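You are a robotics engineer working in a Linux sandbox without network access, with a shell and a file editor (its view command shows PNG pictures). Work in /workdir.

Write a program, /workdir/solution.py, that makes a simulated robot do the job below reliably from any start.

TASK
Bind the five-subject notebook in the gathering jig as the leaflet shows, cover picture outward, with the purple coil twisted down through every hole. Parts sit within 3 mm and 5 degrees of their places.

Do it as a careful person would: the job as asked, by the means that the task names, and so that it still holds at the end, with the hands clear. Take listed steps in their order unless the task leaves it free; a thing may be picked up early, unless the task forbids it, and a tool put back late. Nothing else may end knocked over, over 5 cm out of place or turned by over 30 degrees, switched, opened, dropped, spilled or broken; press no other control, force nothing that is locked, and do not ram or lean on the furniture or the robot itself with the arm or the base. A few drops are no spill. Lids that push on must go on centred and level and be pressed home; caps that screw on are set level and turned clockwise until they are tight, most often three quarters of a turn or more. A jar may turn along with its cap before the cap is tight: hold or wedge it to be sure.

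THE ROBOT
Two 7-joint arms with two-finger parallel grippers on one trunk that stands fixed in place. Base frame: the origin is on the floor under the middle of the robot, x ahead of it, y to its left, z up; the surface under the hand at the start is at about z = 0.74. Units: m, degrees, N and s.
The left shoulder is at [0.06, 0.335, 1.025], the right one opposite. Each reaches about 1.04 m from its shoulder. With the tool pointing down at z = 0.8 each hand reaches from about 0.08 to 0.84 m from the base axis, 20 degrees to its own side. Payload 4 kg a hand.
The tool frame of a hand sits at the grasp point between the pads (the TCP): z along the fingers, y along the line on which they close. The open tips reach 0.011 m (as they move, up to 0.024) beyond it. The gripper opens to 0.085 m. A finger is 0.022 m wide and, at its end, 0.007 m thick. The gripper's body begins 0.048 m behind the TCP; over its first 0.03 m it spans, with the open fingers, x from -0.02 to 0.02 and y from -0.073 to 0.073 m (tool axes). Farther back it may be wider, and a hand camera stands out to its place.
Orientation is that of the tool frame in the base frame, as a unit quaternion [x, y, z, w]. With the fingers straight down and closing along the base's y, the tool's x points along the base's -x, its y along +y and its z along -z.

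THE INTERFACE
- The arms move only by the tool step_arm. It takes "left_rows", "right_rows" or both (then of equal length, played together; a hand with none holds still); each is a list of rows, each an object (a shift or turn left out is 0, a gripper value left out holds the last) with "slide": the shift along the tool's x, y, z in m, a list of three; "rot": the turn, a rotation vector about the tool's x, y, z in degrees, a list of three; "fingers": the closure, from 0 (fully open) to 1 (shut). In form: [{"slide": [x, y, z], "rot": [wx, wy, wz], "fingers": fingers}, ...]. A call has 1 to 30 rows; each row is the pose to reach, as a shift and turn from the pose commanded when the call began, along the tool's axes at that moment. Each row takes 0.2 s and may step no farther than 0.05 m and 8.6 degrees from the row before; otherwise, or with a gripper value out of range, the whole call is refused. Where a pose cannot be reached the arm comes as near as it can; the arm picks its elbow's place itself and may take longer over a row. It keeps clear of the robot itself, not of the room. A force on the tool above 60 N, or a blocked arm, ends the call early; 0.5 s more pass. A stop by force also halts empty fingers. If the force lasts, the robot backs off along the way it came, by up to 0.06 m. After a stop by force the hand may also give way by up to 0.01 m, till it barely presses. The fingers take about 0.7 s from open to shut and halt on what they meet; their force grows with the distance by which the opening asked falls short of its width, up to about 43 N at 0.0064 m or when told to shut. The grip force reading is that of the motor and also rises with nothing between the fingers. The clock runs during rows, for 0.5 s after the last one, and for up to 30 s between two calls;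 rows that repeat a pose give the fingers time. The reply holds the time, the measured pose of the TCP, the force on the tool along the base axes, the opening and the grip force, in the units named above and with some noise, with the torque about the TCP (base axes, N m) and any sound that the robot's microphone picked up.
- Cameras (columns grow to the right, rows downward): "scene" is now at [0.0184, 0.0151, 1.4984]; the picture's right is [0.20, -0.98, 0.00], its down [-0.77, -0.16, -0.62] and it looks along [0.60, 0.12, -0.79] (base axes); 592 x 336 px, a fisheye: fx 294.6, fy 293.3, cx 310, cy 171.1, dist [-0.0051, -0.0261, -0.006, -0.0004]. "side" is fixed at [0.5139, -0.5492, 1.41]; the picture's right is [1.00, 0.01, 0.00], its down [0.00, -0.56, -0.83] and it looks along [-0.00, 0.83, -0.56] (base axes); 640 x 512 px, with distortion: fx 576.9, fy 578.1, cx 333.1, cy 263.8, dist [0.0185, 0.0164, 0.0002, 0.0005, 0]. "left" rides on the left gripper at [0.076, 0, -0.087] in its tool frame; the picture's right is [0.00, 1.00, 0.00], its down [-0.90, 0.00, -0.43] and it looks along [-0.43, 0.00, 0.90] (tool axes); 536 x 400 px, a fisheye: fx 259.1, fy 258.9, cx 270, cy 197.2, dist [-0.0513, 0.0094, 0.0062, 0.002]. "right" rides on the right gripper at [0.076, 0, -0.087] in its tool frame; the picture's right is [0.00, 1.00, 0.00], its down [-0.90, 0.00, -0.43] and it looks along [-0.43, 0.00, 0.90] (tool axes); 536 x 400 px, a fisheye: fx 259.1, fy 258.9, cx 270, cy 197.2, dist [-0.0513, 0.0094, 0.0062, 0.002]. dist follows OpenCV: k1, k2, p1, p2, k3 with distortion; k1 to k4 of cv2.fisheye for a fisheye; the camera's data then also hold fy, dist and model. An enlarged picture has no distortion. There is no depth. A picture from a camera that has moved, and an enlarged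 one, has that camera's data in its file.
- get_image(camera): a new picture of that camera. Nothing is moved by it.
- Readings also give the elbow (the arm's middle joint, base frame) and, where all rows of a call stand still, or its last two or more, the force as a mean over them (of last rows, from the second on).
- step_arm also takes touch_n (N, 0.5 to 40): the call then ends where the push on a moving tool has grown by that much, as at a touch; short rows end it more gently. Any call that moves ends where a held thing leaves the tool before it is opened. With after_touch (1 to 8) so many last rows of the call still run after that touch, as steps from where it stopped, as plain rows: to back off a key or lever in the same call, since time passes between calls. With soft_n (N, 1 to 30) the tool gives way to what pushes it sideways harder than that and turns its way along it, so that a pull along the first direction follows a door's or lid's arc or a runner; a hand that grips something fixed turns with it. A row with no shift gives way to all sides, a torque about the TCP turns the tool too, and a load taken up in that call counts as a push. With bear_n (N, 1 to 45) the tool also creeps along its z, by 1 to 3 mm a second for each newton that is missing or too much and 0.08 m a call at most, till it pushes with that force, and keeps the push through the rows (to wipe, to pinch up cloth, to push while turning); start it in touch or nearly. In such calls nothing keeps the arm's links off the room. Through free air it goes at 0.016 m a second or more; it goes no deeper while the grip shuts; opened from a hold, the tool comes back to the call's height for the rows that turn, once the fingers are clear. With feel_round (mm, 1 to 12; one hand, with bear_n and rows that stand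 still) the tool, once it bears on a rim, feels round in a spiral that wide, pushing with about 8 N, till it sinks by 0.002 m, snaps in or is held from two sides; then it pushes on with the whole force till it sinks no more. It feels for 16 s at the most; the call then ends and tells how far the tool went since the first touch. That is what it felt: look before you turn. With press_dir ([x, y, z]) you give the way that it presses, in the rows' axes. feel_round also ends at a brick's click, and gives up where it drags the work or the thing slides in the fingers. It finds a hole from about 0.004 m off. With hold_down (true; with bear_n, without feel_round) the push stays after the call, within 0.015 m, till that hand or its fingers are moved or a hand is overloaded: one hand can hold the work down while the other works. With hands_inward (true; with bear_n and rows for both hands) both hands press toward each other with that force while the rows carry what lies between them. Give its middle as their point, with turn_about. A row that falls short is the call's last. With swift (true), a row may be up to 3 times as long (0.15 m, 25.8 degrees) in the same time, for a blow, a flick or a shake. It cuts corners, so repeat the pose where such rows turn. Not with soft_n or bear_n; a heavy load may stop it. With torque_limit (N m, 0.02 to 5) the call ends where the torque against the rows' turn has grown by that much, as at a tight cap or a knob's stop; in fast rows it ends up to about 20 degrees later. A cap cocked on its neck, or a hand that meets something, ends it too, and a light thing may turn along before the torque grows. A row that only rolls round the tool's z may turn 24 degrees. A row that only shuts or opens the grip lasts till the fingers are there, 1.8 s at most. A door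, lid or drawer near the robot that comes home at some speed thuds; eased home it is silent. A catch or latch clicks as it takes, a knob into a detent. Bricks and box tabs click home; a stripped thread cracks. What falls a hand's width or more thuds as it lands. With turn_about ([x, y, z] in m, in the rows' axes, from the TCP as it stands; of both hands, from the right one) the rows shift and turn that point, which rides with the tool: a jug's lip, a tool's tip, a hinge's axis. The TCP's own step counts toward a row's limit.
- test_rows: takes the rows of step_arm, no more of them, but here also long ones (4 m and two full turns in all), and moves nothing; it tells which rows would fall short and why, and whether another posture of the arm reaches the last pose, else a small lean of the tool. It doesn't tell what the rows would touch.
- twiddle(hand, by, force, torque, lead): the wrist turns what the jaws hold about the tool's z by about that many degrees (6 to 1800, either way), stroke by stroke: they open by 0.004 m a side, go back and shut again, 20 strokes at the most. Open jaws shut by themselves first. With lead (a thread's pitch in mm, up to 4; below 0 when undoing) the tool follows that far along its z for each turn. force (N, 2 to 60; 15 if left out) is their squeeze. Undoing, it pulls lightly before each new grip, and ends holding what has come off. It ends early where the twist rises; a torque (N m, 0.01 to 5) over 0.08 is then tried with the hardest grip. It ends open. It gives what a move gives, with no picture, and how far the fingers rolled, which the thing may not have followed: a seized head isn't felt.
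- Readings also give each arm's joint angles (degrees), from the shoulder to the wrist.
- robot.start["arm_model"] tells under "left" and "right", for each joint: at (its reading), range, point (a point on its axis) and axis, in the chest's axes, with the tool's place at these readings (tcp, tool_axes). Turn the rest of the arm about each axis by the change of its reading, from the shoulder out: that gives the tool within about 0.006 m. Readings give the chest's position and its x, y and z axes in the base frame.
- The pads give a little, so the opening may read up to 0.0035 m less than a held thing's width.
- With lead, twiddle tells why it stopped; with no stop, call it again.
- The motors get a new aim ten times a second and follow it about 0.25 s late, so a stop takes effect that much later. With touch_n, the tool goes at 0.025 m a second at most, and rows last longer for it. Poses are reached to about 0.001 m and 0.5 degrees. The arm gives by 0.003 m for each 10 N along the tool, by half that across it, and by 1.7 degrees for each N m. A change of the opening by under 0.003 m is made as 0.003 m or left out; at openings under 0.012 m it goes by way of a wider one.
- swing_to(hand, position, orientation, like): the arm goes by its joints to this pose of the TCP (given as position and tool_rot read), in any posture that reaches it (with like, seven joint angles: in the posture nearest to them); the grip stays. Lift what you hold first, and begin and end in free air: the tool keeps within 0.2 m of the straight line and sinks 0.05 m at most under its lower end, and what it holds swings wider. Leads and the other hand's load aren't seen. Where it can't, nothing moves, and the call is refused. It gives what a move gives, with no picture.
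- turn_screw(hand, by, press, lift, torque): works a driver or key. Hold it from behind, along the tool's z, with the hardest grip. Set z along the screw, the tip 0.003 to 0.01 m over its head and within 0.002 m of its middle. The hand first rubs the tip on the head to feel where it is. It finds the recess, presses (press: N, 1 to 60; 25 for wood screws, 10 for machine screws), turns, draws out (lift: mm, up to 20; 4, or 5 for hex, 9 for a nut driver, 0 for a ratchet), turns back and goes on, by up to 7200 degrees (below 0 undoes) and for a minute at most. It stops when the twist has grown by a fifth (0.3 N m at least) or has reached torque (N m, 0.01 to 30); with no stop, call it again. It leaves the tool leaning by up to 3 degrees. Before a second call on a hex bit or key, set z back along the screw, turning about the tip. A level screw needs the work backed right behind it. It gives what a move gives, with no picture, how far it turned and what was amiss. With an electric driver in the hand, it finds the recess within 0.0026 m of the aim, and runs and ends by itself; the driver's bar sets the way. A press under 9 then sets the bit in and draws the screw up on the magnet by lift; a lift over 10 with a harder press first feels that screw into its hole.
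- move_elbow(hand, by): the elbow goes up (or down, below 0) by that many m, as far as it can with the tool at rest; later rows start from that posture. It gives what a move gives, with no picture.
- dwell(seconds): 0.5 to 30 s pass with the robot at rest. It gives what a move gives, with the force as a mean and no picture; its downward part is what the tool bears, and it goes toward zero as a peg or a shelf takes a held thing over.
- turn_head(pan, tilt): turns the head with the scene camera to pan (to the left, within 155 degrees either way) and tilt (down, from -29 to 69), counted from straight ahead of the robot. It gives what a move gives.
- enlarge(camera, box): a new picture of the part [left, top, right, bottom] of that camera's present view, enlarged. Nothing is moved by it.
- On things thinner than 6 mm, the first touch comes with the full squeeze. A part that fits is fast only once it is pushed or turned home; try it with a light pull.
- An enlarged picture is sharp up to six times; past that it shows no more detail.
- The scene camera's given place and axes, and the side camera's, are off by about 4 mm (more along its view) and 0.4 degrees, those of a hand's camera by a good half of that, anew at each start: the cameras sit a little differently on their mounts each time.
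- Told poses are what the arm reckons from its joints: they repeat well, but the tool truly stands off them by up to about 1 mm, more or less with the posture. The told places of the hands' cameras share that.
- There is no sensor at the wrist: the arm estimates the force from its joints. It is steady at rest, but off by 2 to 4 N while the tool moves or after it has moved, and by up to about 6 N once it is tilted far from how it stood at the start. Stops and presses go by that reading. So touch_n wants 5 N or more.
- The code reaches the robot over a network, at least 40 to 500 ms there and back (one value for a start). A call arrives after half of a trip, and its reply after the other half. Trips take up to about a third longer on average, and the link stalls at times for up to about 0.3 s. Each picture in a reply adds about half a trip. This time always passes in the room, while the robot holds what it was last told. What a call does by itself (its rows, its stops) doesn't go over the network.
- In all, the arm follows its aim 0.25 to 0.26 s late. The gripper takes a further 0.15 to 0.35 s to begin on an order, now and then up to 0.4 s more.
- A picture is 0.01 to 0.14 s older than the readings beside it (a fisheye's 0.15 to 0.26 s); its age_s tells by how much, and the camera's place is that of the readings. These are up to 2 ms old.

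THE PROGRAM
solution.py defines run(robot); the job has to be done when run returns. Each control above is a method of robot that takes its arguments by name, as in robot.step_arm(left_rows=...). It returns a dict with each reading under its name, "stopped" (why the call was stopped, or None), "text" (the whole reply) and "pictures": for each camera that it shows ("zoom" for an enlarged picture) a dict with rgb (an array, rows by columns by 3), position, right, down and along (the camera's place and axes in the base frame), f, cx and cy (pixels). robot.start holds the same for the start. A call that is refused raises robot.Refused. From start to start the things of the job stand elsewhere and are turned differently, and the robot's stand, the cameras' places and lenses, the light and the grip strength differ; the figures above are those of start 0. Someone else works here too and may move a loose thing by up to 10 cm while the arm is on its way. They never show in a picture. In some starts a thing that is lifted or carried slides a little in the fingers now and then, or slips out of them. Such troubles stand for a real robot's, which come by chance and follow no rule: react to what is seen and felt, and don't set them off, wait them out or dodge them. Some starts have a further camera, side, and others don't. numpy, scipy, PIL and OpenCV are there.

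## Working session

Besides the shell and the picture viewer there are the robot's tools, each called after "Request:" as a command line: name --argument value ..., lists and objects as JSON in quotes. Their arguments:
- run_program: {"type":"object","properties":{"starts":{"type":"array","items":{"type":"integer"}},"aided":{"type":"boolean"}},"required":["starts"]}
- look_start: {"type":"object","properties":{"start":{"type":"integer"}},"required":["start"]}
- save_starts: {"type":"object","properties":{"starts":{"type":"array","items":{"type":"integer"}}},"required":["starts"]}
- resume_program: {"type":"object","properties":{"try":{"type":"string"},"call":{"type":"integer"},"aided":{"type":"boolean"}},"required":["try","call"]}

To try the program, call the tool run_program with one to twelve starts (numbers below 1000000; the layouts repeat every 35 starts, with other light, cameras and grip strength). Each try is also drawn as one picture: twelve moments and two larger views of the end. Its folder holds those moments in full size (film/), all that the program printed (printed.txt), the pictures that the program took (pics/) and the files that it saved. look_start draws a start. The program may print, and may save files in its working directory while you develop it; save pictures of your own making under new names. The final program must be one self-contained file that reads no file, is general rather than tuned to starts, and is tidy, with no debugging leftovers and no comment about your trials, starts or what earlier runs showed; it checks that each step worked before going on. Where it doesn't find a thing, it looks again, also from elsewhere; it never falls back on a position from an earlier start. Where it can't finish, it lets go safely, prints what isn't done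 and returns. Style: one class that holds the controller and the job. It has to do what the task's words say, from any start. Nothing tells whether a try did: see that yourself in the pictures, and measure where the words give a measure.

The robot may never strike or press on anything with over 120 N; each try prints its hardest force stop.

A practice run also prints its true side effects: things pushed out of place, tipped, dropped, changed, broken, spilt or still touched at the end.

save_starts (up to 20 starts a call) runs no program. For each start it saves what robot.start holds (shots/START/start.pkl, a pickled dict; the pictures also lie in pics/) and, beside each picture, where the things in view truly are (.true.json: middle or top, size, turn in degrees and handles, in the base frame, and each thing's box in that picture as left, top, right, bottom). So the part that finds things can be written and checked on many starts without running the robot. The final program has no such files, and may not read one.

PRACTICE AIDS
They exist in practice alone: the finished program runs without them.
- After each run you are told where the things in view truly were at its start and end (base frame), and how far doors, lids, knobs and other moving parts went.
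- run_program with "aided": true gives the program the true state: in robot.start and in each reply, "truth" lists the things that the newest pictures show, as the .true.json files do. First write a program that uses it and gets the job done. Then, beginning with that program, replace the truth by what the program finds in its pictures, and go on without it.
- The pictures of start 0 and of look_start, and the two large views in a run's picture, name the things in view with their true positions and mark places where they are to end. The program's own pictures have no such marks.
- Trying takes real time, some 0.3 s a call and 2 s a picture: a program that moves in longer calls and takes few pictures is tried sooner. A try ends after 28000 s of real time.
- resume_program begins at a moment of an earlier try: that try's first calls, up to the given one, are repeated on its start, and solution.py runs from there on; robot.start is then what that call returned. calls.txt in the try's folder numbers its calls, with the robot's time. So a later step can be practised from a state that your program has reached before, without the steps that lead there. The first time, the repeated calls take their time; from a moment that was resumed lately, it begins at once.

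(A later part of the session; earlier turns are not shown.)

View /workdir/v/a.png

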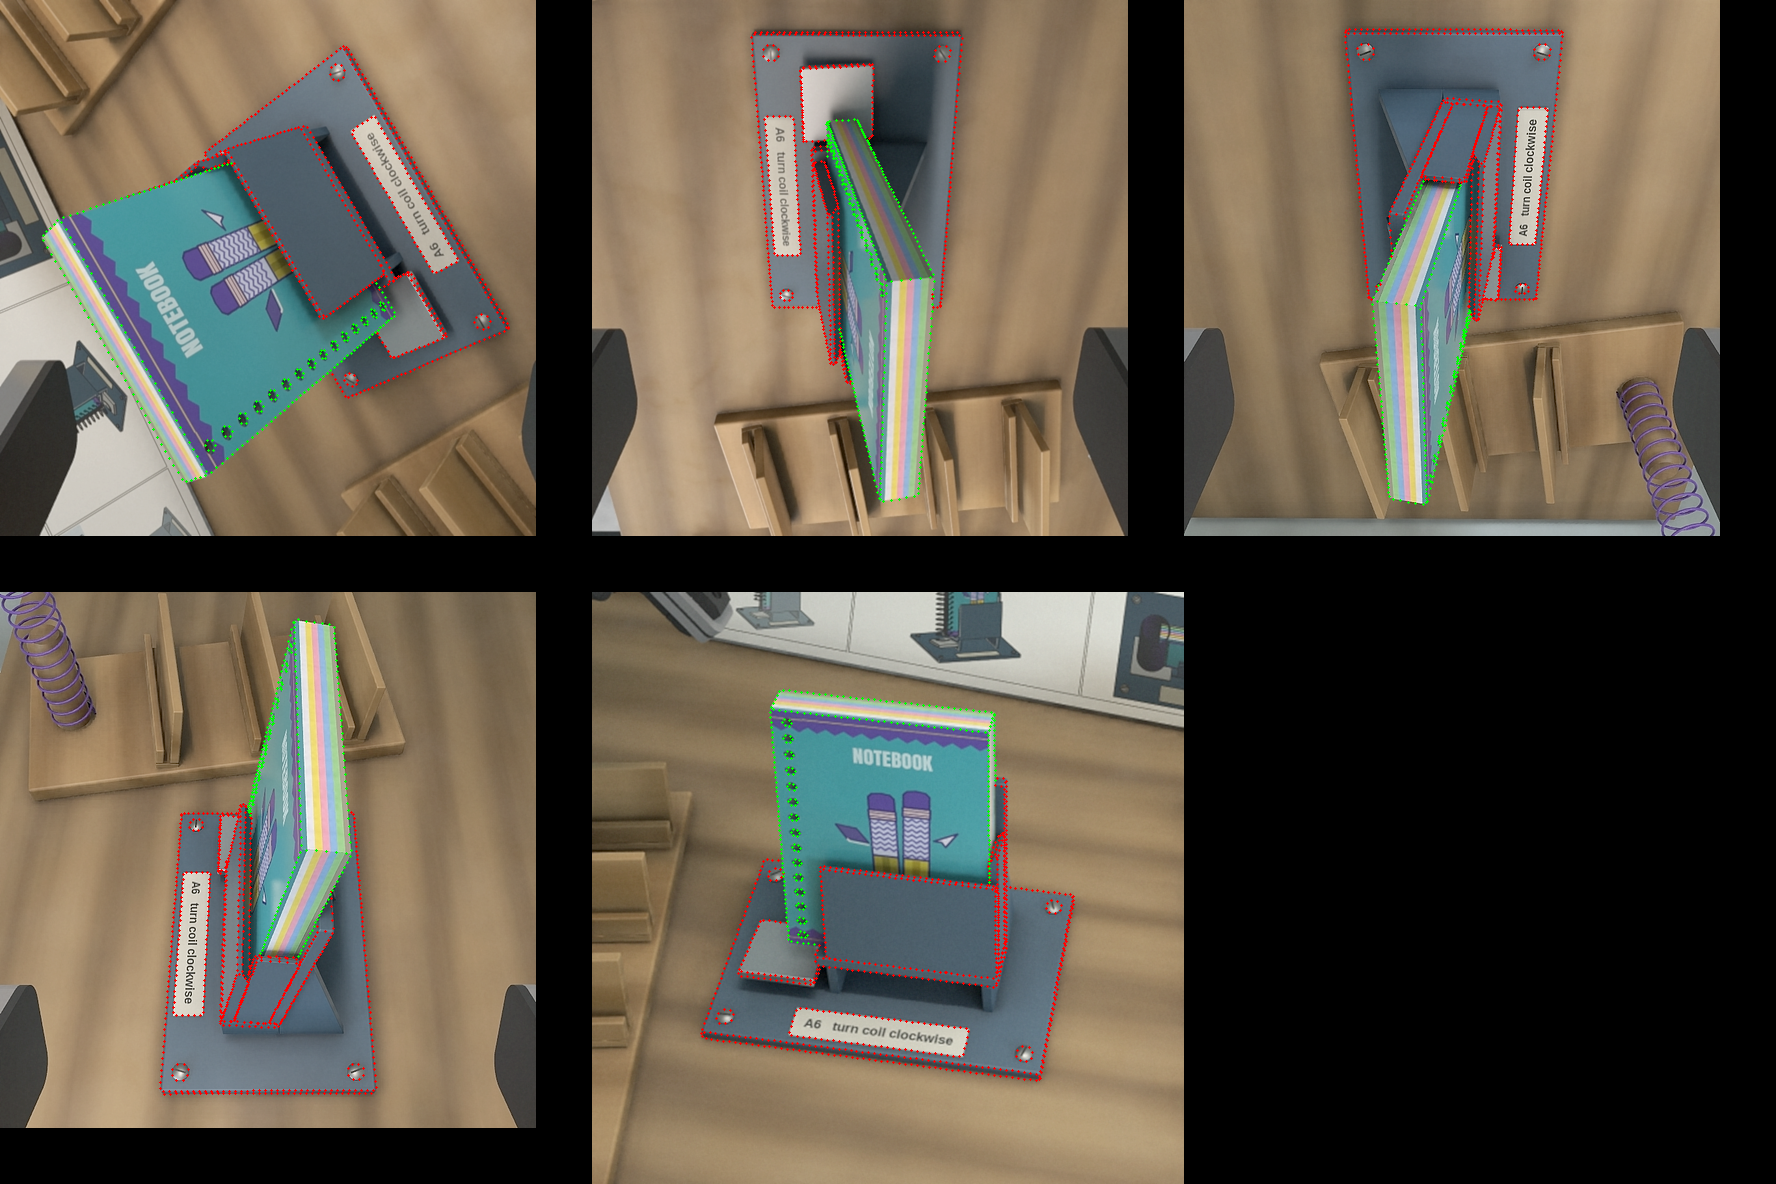

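```bash
cd /workdir; ls; ls src tools runs; cat src/10_head.py
```

```text
pics
runs
shots
solution.py
src
start0
tools
v
runs:
002_start0
003_start0
004_start0
005_start6
006_start6
007_start6

src:
10_head.py
20_vision.py
30_robot.py
dev.py
x1.py

tools:
exp1.py
fit.py
geo.py
jigfit.npy
jigs.npy
kin.py
ml6.npy
mont.py
run1.py
t1.py
t2.py
t3.py
t4.py
t5.py
t6.py
t7.py
xlib.py
"""Gathers the five-subject notebook in its jig and twists the coil down through the holes.

Poses are 4 x 4 matrices in the base frame; lengths are in metres, angles in degrees. The frames
of the jig, the racks and the sheets have x toward their back, y to their left and z up.
"""
import itertools

import cv2
import numpy as np
from scipy.spatial import ConvexHull
from scipy.spatial.transform import Rotation

HANDS = ("left", "right")
inv = np.linalg.inv


# ---------------------------------------------------------------- geometry

def shift(x=0.0, y=0.0, z=0.0):
    matrix = np.eye(4)
    matrix[:3, 3] = x, y, z
    return matrix


def twist(vector):
    """The pose given by a shift and a rotation vector (radians)."""
    matrix = shift(*vector[:3])
    matrix[:3, :3] = cv2.Rodrigues(np.array(vector[3:], float))[0]
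    return matrix


def untwist(matrix):
    return np.r_[matrix[:3, 3], Rotation.from_matrix(matrix[:3, :3]).as_rotvec()]


def turn(x=0.0, y=0.0, z=0.0):
    return twist(np.radians([0, 0, 0, x, y, z]))


def frame(origin, x_axis, z_axis):
    """The pose at origin with that z axis and its x axis as near as may be to x_axis."""
    z = np.array(z_axis, float) / np.linalg.norm(z_axis)
    y = np.cross(z, x_axis)
    y /= np.linalg.norm(y)
    matrix = shift(*origin)
    matrix[:3, :3] = np.stack([np.cross(y, z), y, z], 1)
    return matrix


def moved(matrix, points):
    return np.asarray(points) @ matrix[:3, :3].T + matrix[:3, 3]


def apart(a, b):
    """The distance and the angle between two poses."""
    gap = untwist(inv(a) @ b)
    return np.linalg.norm(gap[:3]), np.degrees(np.linalg.norm(gap[3:]))


def between(start, goals, step, angle):
    """Poses from start through all goals, at most that step and that angle apart."""
    poses = []
    for goal in goals:
        distance, turned = apart(start, goal)
        count = int(max(distance / step, turned / angle)) + 1
        gap = untwist(inv(start) @ goal)
        poses += [start @ twist(gap * (i + 1) / count) for i in range(count)]
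        start = goal
    return poses


def prism(profile, y0, y1, place=np.eye(4)):
    """The corners of a convex (x, z) profile drawn out along y."""
    return moved(place, [(x, y, z) for y in (y0, y1) for x, z in profile])


def box(x0, x1, y0, y1, z0, z1, place=np.eye(4)):
    return prism([(x0, z0), (x1, z0), (x1, z1), (x0, z1)], y0, y1, place)


def planes_of(corners):
    return np.unique(np.round(ConvexHull(corners).equations, 7), axis=0)


def circle(radius, count, place):
    angles = np.linspace(0, 2 * np.pi, count + 1)
    return moved(place, np.stack([np.cos(angles), np.sin(angles), 0 * angles], 1) * radius)


def shape(prisms, markings=(), spacing=0.003):
    """Points along the edges of some prisms and along marked lines, with their tangents, the
    normals of the two faces that meet at each, and the prisms as solids."""
    points, tangents, faces, solids = [], [], [], []

    def sample(a, b, normals):
        length = np.linalg.norm(b - a)
        count = max(1, int(length / spacing))
        points.extend(a + (b - a) * (i + 0.5) / count for i in range(count))
        tangents.extend([(b - a) / length] * count)
        faces.extend([normals] * count)

    for corners in prisms:
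        planes = planes_of(corners)
        solids.append(planes)
        n = len(corners) // 2
        for i in range(n):
            j = (i + 1) % n
            for a, b in corners[[(i, j), (n + i, n + j), (i, n + i)], :]:
                nearest = np.argsort(np.abs(planes @ np.r_[(a + b) / 2, 1]))
                sample(a, b, planes[nearest[:2], :3])
    for line in markings:
        for a, b in zip(line, line[1:]):
            sample(a, b, np.zeros((2, 3)))
    return {"points": np.array(points), "tangents": np.array(tangents), "faces": np.array(faces),
            "solids": solids, "wire": False}


def blocked(points, eye, solids):
    """Which points have one of the solids between them and the eye."""
    hidden = np.zeros(len(points), bool)
    for planes in solids:
        depth = points @ planes[:, :3].T + planes[:, 3] + 0.0003
        slope = (eye - points) @ planes[:, :3].T
        reach = -depth / np.where(slope == 0, 1e-12, slope)
        enters = np.where(slope < 0, reach, 0).max(1).clip(0)
        leaves = np.where(slope >= 0, reach, 1).min(1).clip(None, 1)
        hidden |= enters < leaves
    return hidden


# ---------------------------------------------------------------- the things of the job

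LEAN = 10.0                        # the pocket of the jig and the slots of the racks lean back
WIDTH, HEIGHT = 0.105, 0.148       # of every sheet
HOLE_Y, TOP_HOLE, HOLES = 0.0447, 0.1410, 15
PITCH, COIL_RADIUS, TURNS = 0.00965, 0.01385, 17.5
COIL_LENGTH = PITCH * TURNS
THICKNESS = {"back board": 0.0018, "green": 0.0024, "blue": 0.0024, "pink": 0.0024,
             "yellow": 0.0024, "white": 0.0024, "cover": 0.0018}
ORDER = tuple(THICKNESS)           # as the leaflet shows them, from the back to the front
STACK = sum(THICKNESS.values())

TILTED = turn(y=LEAN)
POCKET = TILTED @ shift(-0.005, -0.0031, 0.030)      # middle of the back wall's foot, for a sheet
POCKET_DEPTH, FRONT_WALL, PAD = 0.0173, 0.0593, -0.013
SPINE = shift(-STACK / 2, HOLE_Y + 0.0126, 0)        # the axis of the bound coil, in the pocket


def jig_shape():
    fence = [(-0.06, 0.03), (-0.0556, 0.03), (-0.0556, 0.0995), (-0.0584, 0.1044), (-0.06, 0.1044)]
    front = [(-0.0284, 0.03), (-0.0223, 0.03), (-0.0223, 0.0809), (-0.0263, 0.0893),
             (-0.0284, 0.0893)]
    prisms = [box(-0.0547, 0.0547, -0.087, 0.087, 0, 0.006),
              box(-0.005, 0.0007, -0.06, 0.0277, 0.03, 0.1339, TILTED),
              prism(front, -0.06, 0.0277, TILTED),
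              box(-0.0284, 0.0007, -0.06, 0.0338, 0.0242, 0.03, TILTED),
              prism(fence, 0.005, 0.0224, TILTED @ turn(z=90)),
              box(-0.0317, 0.0057, 0.0342, 0.0738, 0.014, 0.017, TILTED)]
    label = np.array([(-0.0508, -0.0473), (-0.0347, -0.0473), (-0.0347, 0.0426),
                      (-0.0508, 0.0426), (-0.0508, -0.0473)])
    screws = [circle(0.0046, 8, shift(x, y, 0.0065))
              for x in (-0.045, 0.045) for y in (-0.0777, 0.0777)]
    return shape(prisms, [np.c_[label, [0.0063] * 5]] + screws)


def sheet_shape(thickness):
    """A sheet, or a stack of them, whose origin is the middle of its lower back edge."""
    holes = [circle(0.0025, 6, shift(-thickness, HOLE_Y, TOP_HOLE - i * PITCH) @ turn(y=90))
             for i in range(HOLES)]
    return shape([box(-thickness, 0, -WIDTH / 2, WIDTH / 2, 0, HEIGHT)], holes)


def helix(turns):
    """Points and tangents of the coil's wire; its lower tip lies on the x axis."""
    angle = 2 * np.pi * np.asarray(turns, float)
    cos, sin = COIL_RADIUS * np.cos(angle), COIL_RADIUS * np.sin(angle)
    tangents = np.stack([-sin, cos, 0 * angle + PITCH / (2 * np.pi)], 1)
    return (np.stack([cos, sin, PITCH * angle / (2 * np.pi)], 1),
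            tangents / np.linalg.norm(tangents, axis=1, keepdims=True))


def coil_shape():
    points, tangents = helix(np.arange(0.05, TURNS, 0.05))
    return {"points": points, "tangents": tangents, "solids": [], "wire": True}


def screwed(degrees):
    """The coil's motion when it is turned clockwise, and so downward, in its own track."""
    return shift(z=-PITCH * degrees / 360) @ turn(z=-degrees)


JIG, COIL = jig_shape(), coil_shape()
```

```bash
cd /workdir; cat src/20_vision.py; cat src/30_robot.py; cat src/dev.py; cat src/x1.py
```

```text
# ---------------------------------------------------------------- pictures

def pixels(shot, points):
    """Where points given in the camera's axes fall in its picture."""
    x, y, z = np.moveaxis(points, -1, 0)
    if shot.get("model") == "fisheye":
        radius = np.hypot(x, y) + 1e-9
        angle = np.arctan2(radius, z)
        scale = angle * np.polyval(np.r_[shot["dist"][::-1], 1], angle * angle) / radius
    else:
        scale = 1 / np.maximum(z, 1e-3)
    return np.stack([shot["f"] * x * scale + shot["cx"],
                     shot.get("fy", shot["f"]) * y * scale + shot["cy"]], -1)


def sampled(image, where):
    where = where.astype(np.float32)
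    return cv2.remap(image, where[..., 0], where[..., 1], cv2.INTER_LINEAR,
                     borderMode=cv2.BORDER_REPLICATE)


def tones(rgb):
    """Brightness, red over blue, and red and blue over green, as logarithms."""
    red, green, blue = np.moveaxis(np.log(cv2.GaussianBlur(np.float32(rgb), (0, 0), 0.8) + 20), 2, 0)
    return np.dstack([(red + green + blue) / 3, red - blue, red + blue - 2 * green])


def profiles(shot, centres, normals, offsets):
    """The tones across lines in a picture, averaged a little along them."""
    across = centres[:, None] + offsets[:, None] * normals[:, None]
    along = (normals[:, ::-1] * [1, -1])[:, None]
    return sum(sampled(shot["tones"], across + k * along) for k in (-2, -1, 0, 1, 2)) / 5


def find_marks(shot, centres, normals, reach, wire):
    """How far along each normal the clearest edge lies, and how clear it is (0 to 1). With wire,
    a width in pixels, it looks for a purple line instead."""
    side = max(3, round(2 * wire)) if wire else 1
    count = int(2 * reach) + side + 2
    offsets = np.arange(-count, count + 1) / 2
    tone = profiles(shot, centres, normals, offsets)
    if wire:
        purple = cv2.GaussianBlur(np.ascontiguousarray(tone[..., 2]), (0, 1), wire / 2)
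        strength = purple[:, side:-side] - (purple[:, :-2 * side] + purple[:, 2 * side:]) / 2
    else:
        strength = np.linalg.norm((tone[:, 2:] - tone[:, :-2]) * [1.5, 1.5, 1.0], axis=2)
    offsets = offsets[side + 1:-side - 1]
    before, middle, after = strength[:, :-2], strength[:, 1:-1], strength[:, 2:]
    score = middle * np.exp(-(offsets / reach) ** 2) * ((middle > before) & (middle >= after))
    best = np.arange(len(centres)), score.argmax(1)
    bend = np.minimum(before[best] - 2 * middle[best] + after[best], -1e-9)
    found = offsets[best[1]] + np.clip((before[best] - after[best]) / (4 * bend), -0.5, 0.5)
    return found, np.clip((middle[best] - 0.04) / 0.16, 0, 1) * (score[best] > 0)


def body(form, pose, give=(0, 0, 0, 0, 0, 0)):
    """A shape at a pose, which a fit may change by about give (mm and degrees, in its axes)."""
    return dict(form, pose=pose, give=np.r_[np.array(give[:3]) / 1000, np.radians(give[3:])])


def in_view(shot, eye, thing, others, outline=False):
    """The points of a body that a camera at eye sees: their numbers, their pixels, the normals
    of their lines in the picture and the pixels to a metre there."""
    local = inv(eye) @ thing["pose"]
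    points = moved(local, thing["points"])
    centres = pixels(shot, points)
    along = pixels(shot, moved(local, thing["points"] + 1e-4 * thing["tangents"])) - centres
    length = np.linalg.norm(along, axis=1) + 1e-12
    scale = shot["f"] / np.maximum(points[:, 2], 1e-3)
    size = np.array(shot["rgb"].shape[1::-1])
    seen = (length > 3e-5 * scale) & (centres > 5).all(1) & (centres < size - 6).all(1)
    if outline and not thing["wire"]:
        sight = thing["points"] - inv(local)[:3, 3]
        seen &= np.einsum("nfi,ni->nf", thing["faces"], sight).prod(1) < 0
    for other in others:
        into = inv(other["pose"])
        seen[seen] = ~blocked(moved(into @ thing["pose"], thing["points"][seen]),
                              moved(into, eye[:3, 3]), other["solids"])
    normals = along[:, ::-1] * [-1, 1] / length[:, None]
    return np.flatnonzero(seen), centres[seen], normals[seen], scale[seen]


def fit(shots, things, reaches, screens=(), mounts=None):
    """Moves the bodies, and the cameras by their give, till the bodies' edges lie on those in
    the pictures. reaches (mm) tells how far edges are looked for, round by round; screens only
    hide things. With mounts, a give for each camera, their shared errors are fitted and returned.
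    Each body gets its new pose and, as support, the share of its points that met an edge."""
    mounts = mounts or {}
    gives = [item["give"] for item in things + shots] + list(mounts.values())
    prior = 1 / np.maximum(np.concatenate(gives), 1e-8) ** 2
    change = np.zeros((len(gives), 6))
    starts = [thing["pose"] for thing in things]
    slots = [[len(things) + i] + [len(things) + len(shots) + k
                                  for k, name in enumerate(mounts) if name == shot["camera"]]
             for i, shot in enumerate(shots)]

    def eye(i):
        return shots[i]["eye"] @ twist(change[slots[i]].sum(0))

    for reach in reaches:
        marks, met = [], np.zeros((len(things), 2))
        for (i, shot), (j, thing) in itertools.product(enumerate(shots), enumerate(things)):
            seen, centres, normals, scale = in_view(shot, eye(i), thing, things + list(screens),
                                                    outline=reach > 1.2)
            if len(seen) < 4:
                continue
            per_mm = np.median(scale) / 1000
            found, clear = find_marks(shot, centres, normals, max(1.5, reach * per_mm),
                                      1.4 * per_mm * thing["wire"])
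            marks.append((i, j, thing["points"][seen], normals, centres + normals * found[:, None],
                          scale, clear / (1 + 1 / per_mm) ** 2))
            met[j] += np.sum((clear > 0.05) & (np.abs(found) < 0.6 + 0.3 * per_mm)), len(seen)
        for _ in range(3):
            normal, slope = np.diag(prior), prior * change.ravel()
            for i, j, points, normals, targets, scale, weight in marks:
                local = inv(eye(i)) @ things[j]["pose"]
                at = moved(local, points)
                error = ((pixels(shots[i], at) - targets) * normals).sum(1) / scale
                push = np.c_[normals, -(normals * at[:, :2]).sum(1) / at[:, 2]]
                own = push @ local[:3, :3]
                rates = np.zeros((len(points),) + change.shape)
                rates[:, j] = np.c_[own, np.cross(points, own)]
                rates[:, slots[i]] = -np.c_[push, np.cross(at, push)][:, None]
                rates = rates.reshape(len(points), -1)
                weight = weight / (1 + (error / (0.0003 * reach)) ** 2) / (0.0006 * reach) ** 2
                normal += rates.T @ (rates * weight[:, None])
                slope += rates.T @ (error * weight)
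            change -= np.linalg.solve(normal, slope).reshape(change.shape)
            for thing, start, step in zip(things, starts, change):
                thing["pose"] = start @ twist(step)
    for thing, (hits, count) in zip(things, met):
        thing["support"] = hits / max(count, 30)
    for i, shot in enumerate(shots):
        shot["eye"] = eye(i)
    return dict(zip(mounts, map(twist, change[len(things) + len(shots):])))


def wire_strength(shots, pose, turns, screens=()):
    """How clearly the pictures show the coil's wire at these turns; nan where none sees it."""
    points, tangents = helix(turns)
    wire = dict(COIL, pose=pose, points=points, tangents=tangents)
    total, count = np.zeros(len(points)), np.zeros(len(points))
    for shot in shots:
        seen, centres, normals, scale = in_view(shot, shot["eye"], wire, screens)
        if len(seen):
            width = max(1.5, 0.0014 * np.median(scale))
            purple = profiles(shot, centres, normals, np.array([-width, 0, width]))[..., 2]
            total[seen] += np.clip(purple[:, 1] - purple[:, ::2].mean(1), -0.1, 0.4)
            count[seen] += 1
    return total / np.where(count > 0, count, np.nan)


# ---------------------------------------------------------------- the robot

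TIP = 0.024                        # how far the shut fingers reach beyond the TCP
OPENING, WRIST, ARM_REACH = 0.085, 0.3095, 0.735
HAND_CAMERA = frame((0.076, 0, -0.087), (0, 1, 0), (-0.431, 0, 0.902))
MOUNT_GIVE = np.r_[[0.003] * 3, np.radians([0.3] * 3)]
SHOT_GIVE = np.r_[[0.0003] * 3, np.radians([0.06] * 3)]
HAND_BALLS = np.array([            # centre (tool axes) and radius of balls that cover the hand
    (0, 0.04, -0.05, 0.027), (0, -0.04, -0.05, 0.027), (0, 0, -0.09, 0.042), (0, 0, -0.135, 0.048),
    (0.082, 0, -0.099, 0.021), (-0.05, 0, -0.1, 0.028), (0.058, 0.025, -0.15, 0.028),
    (0.058, -0.025, -0.15, 0.028), (0, 0, -0.19, 0.05), (0, 0, -0.25, 0.05)])


class Binder:
    """The controller of the two arms and their cameras, and the job that it does with them."""

    def __init__(self, robot):
        self.robot = robot
        self.reading = robot.start
        self.arms = {hand: self.arm_model(hand) for hand in HANDS}
        self.aim = {hand: self.tool(hand) for hand in HANDS}
        self.lens = dict(robot.start["pictures"])
        self.mount = {camera: np.eye(4) for camera in HANDS + ("scene",)}
        self.jig = None
        self.racks = {}
        self.gathered = []
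        self.held = None

    # ------------------------------------------------------------ kinematics

    def arm_model(self, hand):
        model = self.reading["arm_model"][hand]
        chest = shift(*self.reading["chest position"])
        axes = np.array(model["axis"])
        return {"zero": np.radians(model["at"]), "range": np.radians(model["range"]),
                "points": moved(chest, model["point"]),
                "axes": axes / np.linalg.norm(axes, axis=1, keepdims=True),
                "tool": chest @ frame(model["tcp"], model["tool_axes"][0], model["tool_axes"][2])}

    def tool(self, hand):
        pose = shift(*self.reading[hand + "_position"])
        pose[:3, :3] = Rotation.from_quat(self.reading[hand + "_tool_rot"]).as_matrix()
        return pose

    def joints(self, hand):
        return np.radians(self.reading[hand + "_joint angles"])

    def opening(self, hand):
        return self.reading[hand + "_gripper_width"]

    def chain(self, hand, joints):
        """The tool's pose and the joints' points and axes in a posture."""
        arm = self.arms[hand]
        spin, offset, points, axes = np.eye(3), np.zeros(3), [], []
        for point, axis, angle in zip(arm["points"], arm["axes"], joints - arm["zero"]):
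            points.append(spin @ point + offset)
            axes.append(spin @ axis)
            spin = spin @ cv2.Rodrigues(axis * angle)[0]
            offset = points[-1] - spin @ point
        pose = shift(*offset)
        pose[:3, :3] = spin
        return pose @ arm["tool"], np.array(points), np.array(axes)

    def solve(self, hand, joints, goal, rounds=2):
        """The posture in which the arm gets to a near pose: it moves its joints the least."""
        for _ in range(rounds):
            pose, points, axes = self.chain(hand, joints)
            error = np.r_[goal[:3, 3] - pose[:3, 3], untwist(goal @ inv(pose))[3:]]
            rates = np.c_[np.cross(axes, pose[:3, 3] - points), axes]
            joints = joints + rates @ np.linalg.solve(rates.T @ rates + 1e-4 * np.eye(6), error)
        return joints

    def postures(self, hand, goal):
        """Postures with the elbow up that reach a pose, the elbow swung in or out."""
        arm = self.arms[hand]
        wrist = moved(goal, (0, 0, -WRIST)) - arm["points"][1]
        heading = np.arctan2(wrist[1], wrist[0]) * np.sign(arm["axes"][0, 2])
        found = []
        for swivel in (0, 25, -25, 50, -50):
            joints = np.radians([0, 35, swivel, 65, 0, 70, 0]) + heading * np.eye(7)[0]
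            across = (inv(self.chain(hand, joints)[0]) @ goal)[:3, 0]
            joints[6] = np.arctan2(across[1], across[0]) * (arm["axes"][6] @ arm["tool"][:3, 2])
            for pose in between(self.chain(hand, joints)[0], [goal], 0.06, 15):
                joints = self.solve(hand, joints, pose)
            joints = (self.solve(hand, joints, goal, 4) + np.pi) % (2 * np.pi) - np.pi
            if apart(self.chain(hand, joints)[0], goal)[0] < 0.001:
                found.append(joints)
        return found

    # ------------------------------------------------------------ moving

    def follow(self, hand, poses, opening=None, **options):
        """Plays poses as rows and tells whether they all ran."""
        while poses:
            start, rows = self.aim[hand], []
            for pose in poses[:30]:
                gap = untwist(inv(start) @ pose)
                if rows and np.linalg.norm(gap[3:]) > 2.9:
                    break
                rows.append({"slide": gap[:3].tolist(), "rot": np.degrees(gap[3:]).tolist()})
                if opening is not None:
                    rows[-1]["fingers"] = float(np.clip(1 - opening / OPENING, 0, 1))
            self.reading = self.robot.step_arm(**{hand + "_rows": rows}, **options)
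            self.aim[hand], poses = poses[len(rows) - 1], poses[len(rows):]
            distance, angle = apart(self.aim[hand], self.tool(hand))
            if self.reading["stopped"] or distance > 0.008 or angle > 4:
                self.aim[hand] = self.tool(hand)
                return False
        return True

    def move(self, hand, *goals, step=0.03, opening=None, **options):
        """Goes straight from goal to goal and comes to rest."""
        poses = between(self.aim[hand], goals, step, min(7, 250 * step))
        return self.follow(hand, poses + poses[-1:], opening, **options)

    def grip(self, hand, opening):
        self.follow(hand, [self.aim[hand]], opening)

    def swing(self, hand, goal, joints):
        self.reading = self.robot.swing_to(
            hand=hand, position=goal[:3, 3].tolist(), like=np.degrees(joints).tolist(),
            orientation=Rotation.from_matrix(goal[:3, :3]).as_quat().tolist())
        self.aim[hand] = self.tool(hand) if self.reading["stopped"] else goal
        return not self.reading["stopped"]

    # ------------------------------------------------------------ looking

    def shot(self, camera, picture):
        eye = frame(picture["position"], picture["right"], picture["along"]) @ self.mount[camera]
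        return dict(picture, camera=camera, eye=eye, tones=tones(picture["rgb"]), give=SHOT_GIVE)

    def look(self, camera):
        self.lens[camera] = self.robot.get_image(camera=camera)["pictures"][camera]
        return self.shot(camera, self.lens[camera])

    def zoom(self, camera, points):
        """An enlarged picture that just holds these points."""
        lens = self.lens[camera]
        if camera in HANDS:
            eye = self.tool(camera) @ HAND_CAMERA
        else:
            eye = frame(lens["position"], lens["right"], lens["along"])
        where = pixels(lens, moved(inv(eye @ self.mount[camera]), points))
        size = np.array(lens["rgb"].shape[1::-1])
        half = np.clip(np.ptp(where, axis=0).max() / 2 + 5, size[0] / 13, size[1] / 2)
        middle = np.clip((where.min(0) + where.max(0)) / 2, half, size - half)
        reply = self.robot.enlarge(camera=camera,
                                   box=[int(v) for v in np.r_[middle - half, middle + half]])
        return self.shot(camera, reply["pictures"]["zoom"])

    @staticmethod
    def viewpoint(target, distance, heading, dip, roll=0):
        """The tool pose whose camera looks at target from that far, toward that heading and that
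        many degrees off straight down; with no roll the fingers lie beyond the target."""
        eye = shift(*target) @ turn(z=heading) @ turn(y=180 - dip) @ turn(z=90 + roll)
        return eye @ shift(z=-distance) @ inv(HAND_CAMERA)


import pickle
np.set_printoptions(precision=4, suppress=True, linewidth=170)
def show(b, h, tag=''):
    l=b.reading; print(tag,h[0],l['time_s'],l[h+'_position'],'F',l[h+'_contact_force'],'T',l[h+'_ft_torque'],'w',l[h+'_gripper_width'],'j7',l[h+'_joint angles'][6],l['stopped'] or '')
def mm(M): v=untwist(M); return np.round(np.r_[v[:3]*1000,np.degrees(v[3:])],2)
def overlay(shots, things, name=None, screens=(), scale=1.3):
    ims=[]
    for s in shots:
        im=cv2.resize(np.ascontiguousarray(s['rgb'][:,:,::-1]),None,fx=scale,fy=scale,interpolation=cv2.INTER_CUBIC); im=(255*(im/255.)**.75).astype(np.uint8)
        for t,c in zip(things,[(0,0,255),(0,255,0),(0,255,255),(255,0,255),(255,255,0)]*3):
            for u,v in (in_view(s,s['eye'],t,list(things)+list(screens))[1]+.5)*scale-.5: cv2.circle(im,(int(u+.5),int(v+.5)),1,c,-1)
        ims.append(im)
    H=max(i.shape[0] for i in ims); M=np.concatenate([np.pad(i,((0,H-i.shape[0]),(0,0),(0,0))) for i in ims],1)
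    if name: cv2.imwrite(name,M)
    return M
def dump(name,obj):
    def strip(o):
        if isinstance(o,dict): return {k:strip(v) for k,v in o.items() if k!='tones'}
        if isinstance(o,(list,tuple)): return [strip(v) for v in o]
        return o
    pickle.dump(strip(obj),open(name,'wb'))
def undump(name):
    def fill(o):
        if isinstance(o,dict):
            o={k:fill(v) for k,v in o.items()}
            if 'rgb' in o: o['tones']=tones(o['rgb'])
        elif isinstance(o,list): o=[fill(v) for v in o]
        return o
    return fill(pickle.load(open(name,'rb')))
def resumed(robot,start):
    st=pickle.load(open(f'/workdir/shots/{start}/start.pkl','rb')); s=dict(robot.start); s['arm_model']=st['arm_model']; s['pictures']=st['pictures']
    class R:
        Refused=robot.Refused
        def __getattr__(_,k): return getattr(robot,k)
    r=R(); r.start=s; return Binder(r)
def run(robot):
    b=resumed(robot,6); b.look('scene')
    J=shift(.5584,.1921,.74); c=moved(J,(0,0,.06)); JB=moved(J,box(-.055,.055,-.088,.088,0,.01)); JB=np.r_[JB,moved(J@POCKET,box(0,0,-.053,.053,0,.148))]
    shots=[b.zoom('scene',JB)]
    for h,views in (('left',[(0,30,-60),(0,25,60),(-90,30,0),(90,25,0)]),('right',[(90,35,0),(45,30,180),(90,30,180),(30,35,90)])):
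        for hd,dip,roll in views:
            M=b.viewpoint(c,.33,hd,dip,roll); qs=b.postures(h,M)
            qs=[q for q in qs if b.chain(h,q)[1][3][1]<.44 and abs(q[6])<3 and abs(q[5])<2]
            print(h,hd,M[:3,3],len(qs))
            if not qs: continue
            b.swing(h,M,qs[0]); b.grip(h,.085); shots.append(b.zoom(h,JB))
        if h=='left':
            C=np.array([.422,.357,.837]); CB=C+box(-.02,.02,-.02,.02,-.09,.09); cs=[]
            for hd,dip in((90,45),(150,40)):
                M=b.viewpoint(C,.3,hd,dip); b.swing(h,M,b.postures(h,M)[0]); b.grip(h,.085); cs.append(b.zoom(h,CB))
            M=frame((.33,.27,1.12),(0,-1,0),(0,0,-1)); b.swing(h,M,b.postures(h,M)[0])
    M=frame((.36,-.2,1.1),(0,-1,0),(0,0,-1)); b.swing('right',M,b.postures('right',M)[0])
    dump('d1.pkl',dict(shots=shots,cs=cs))
```

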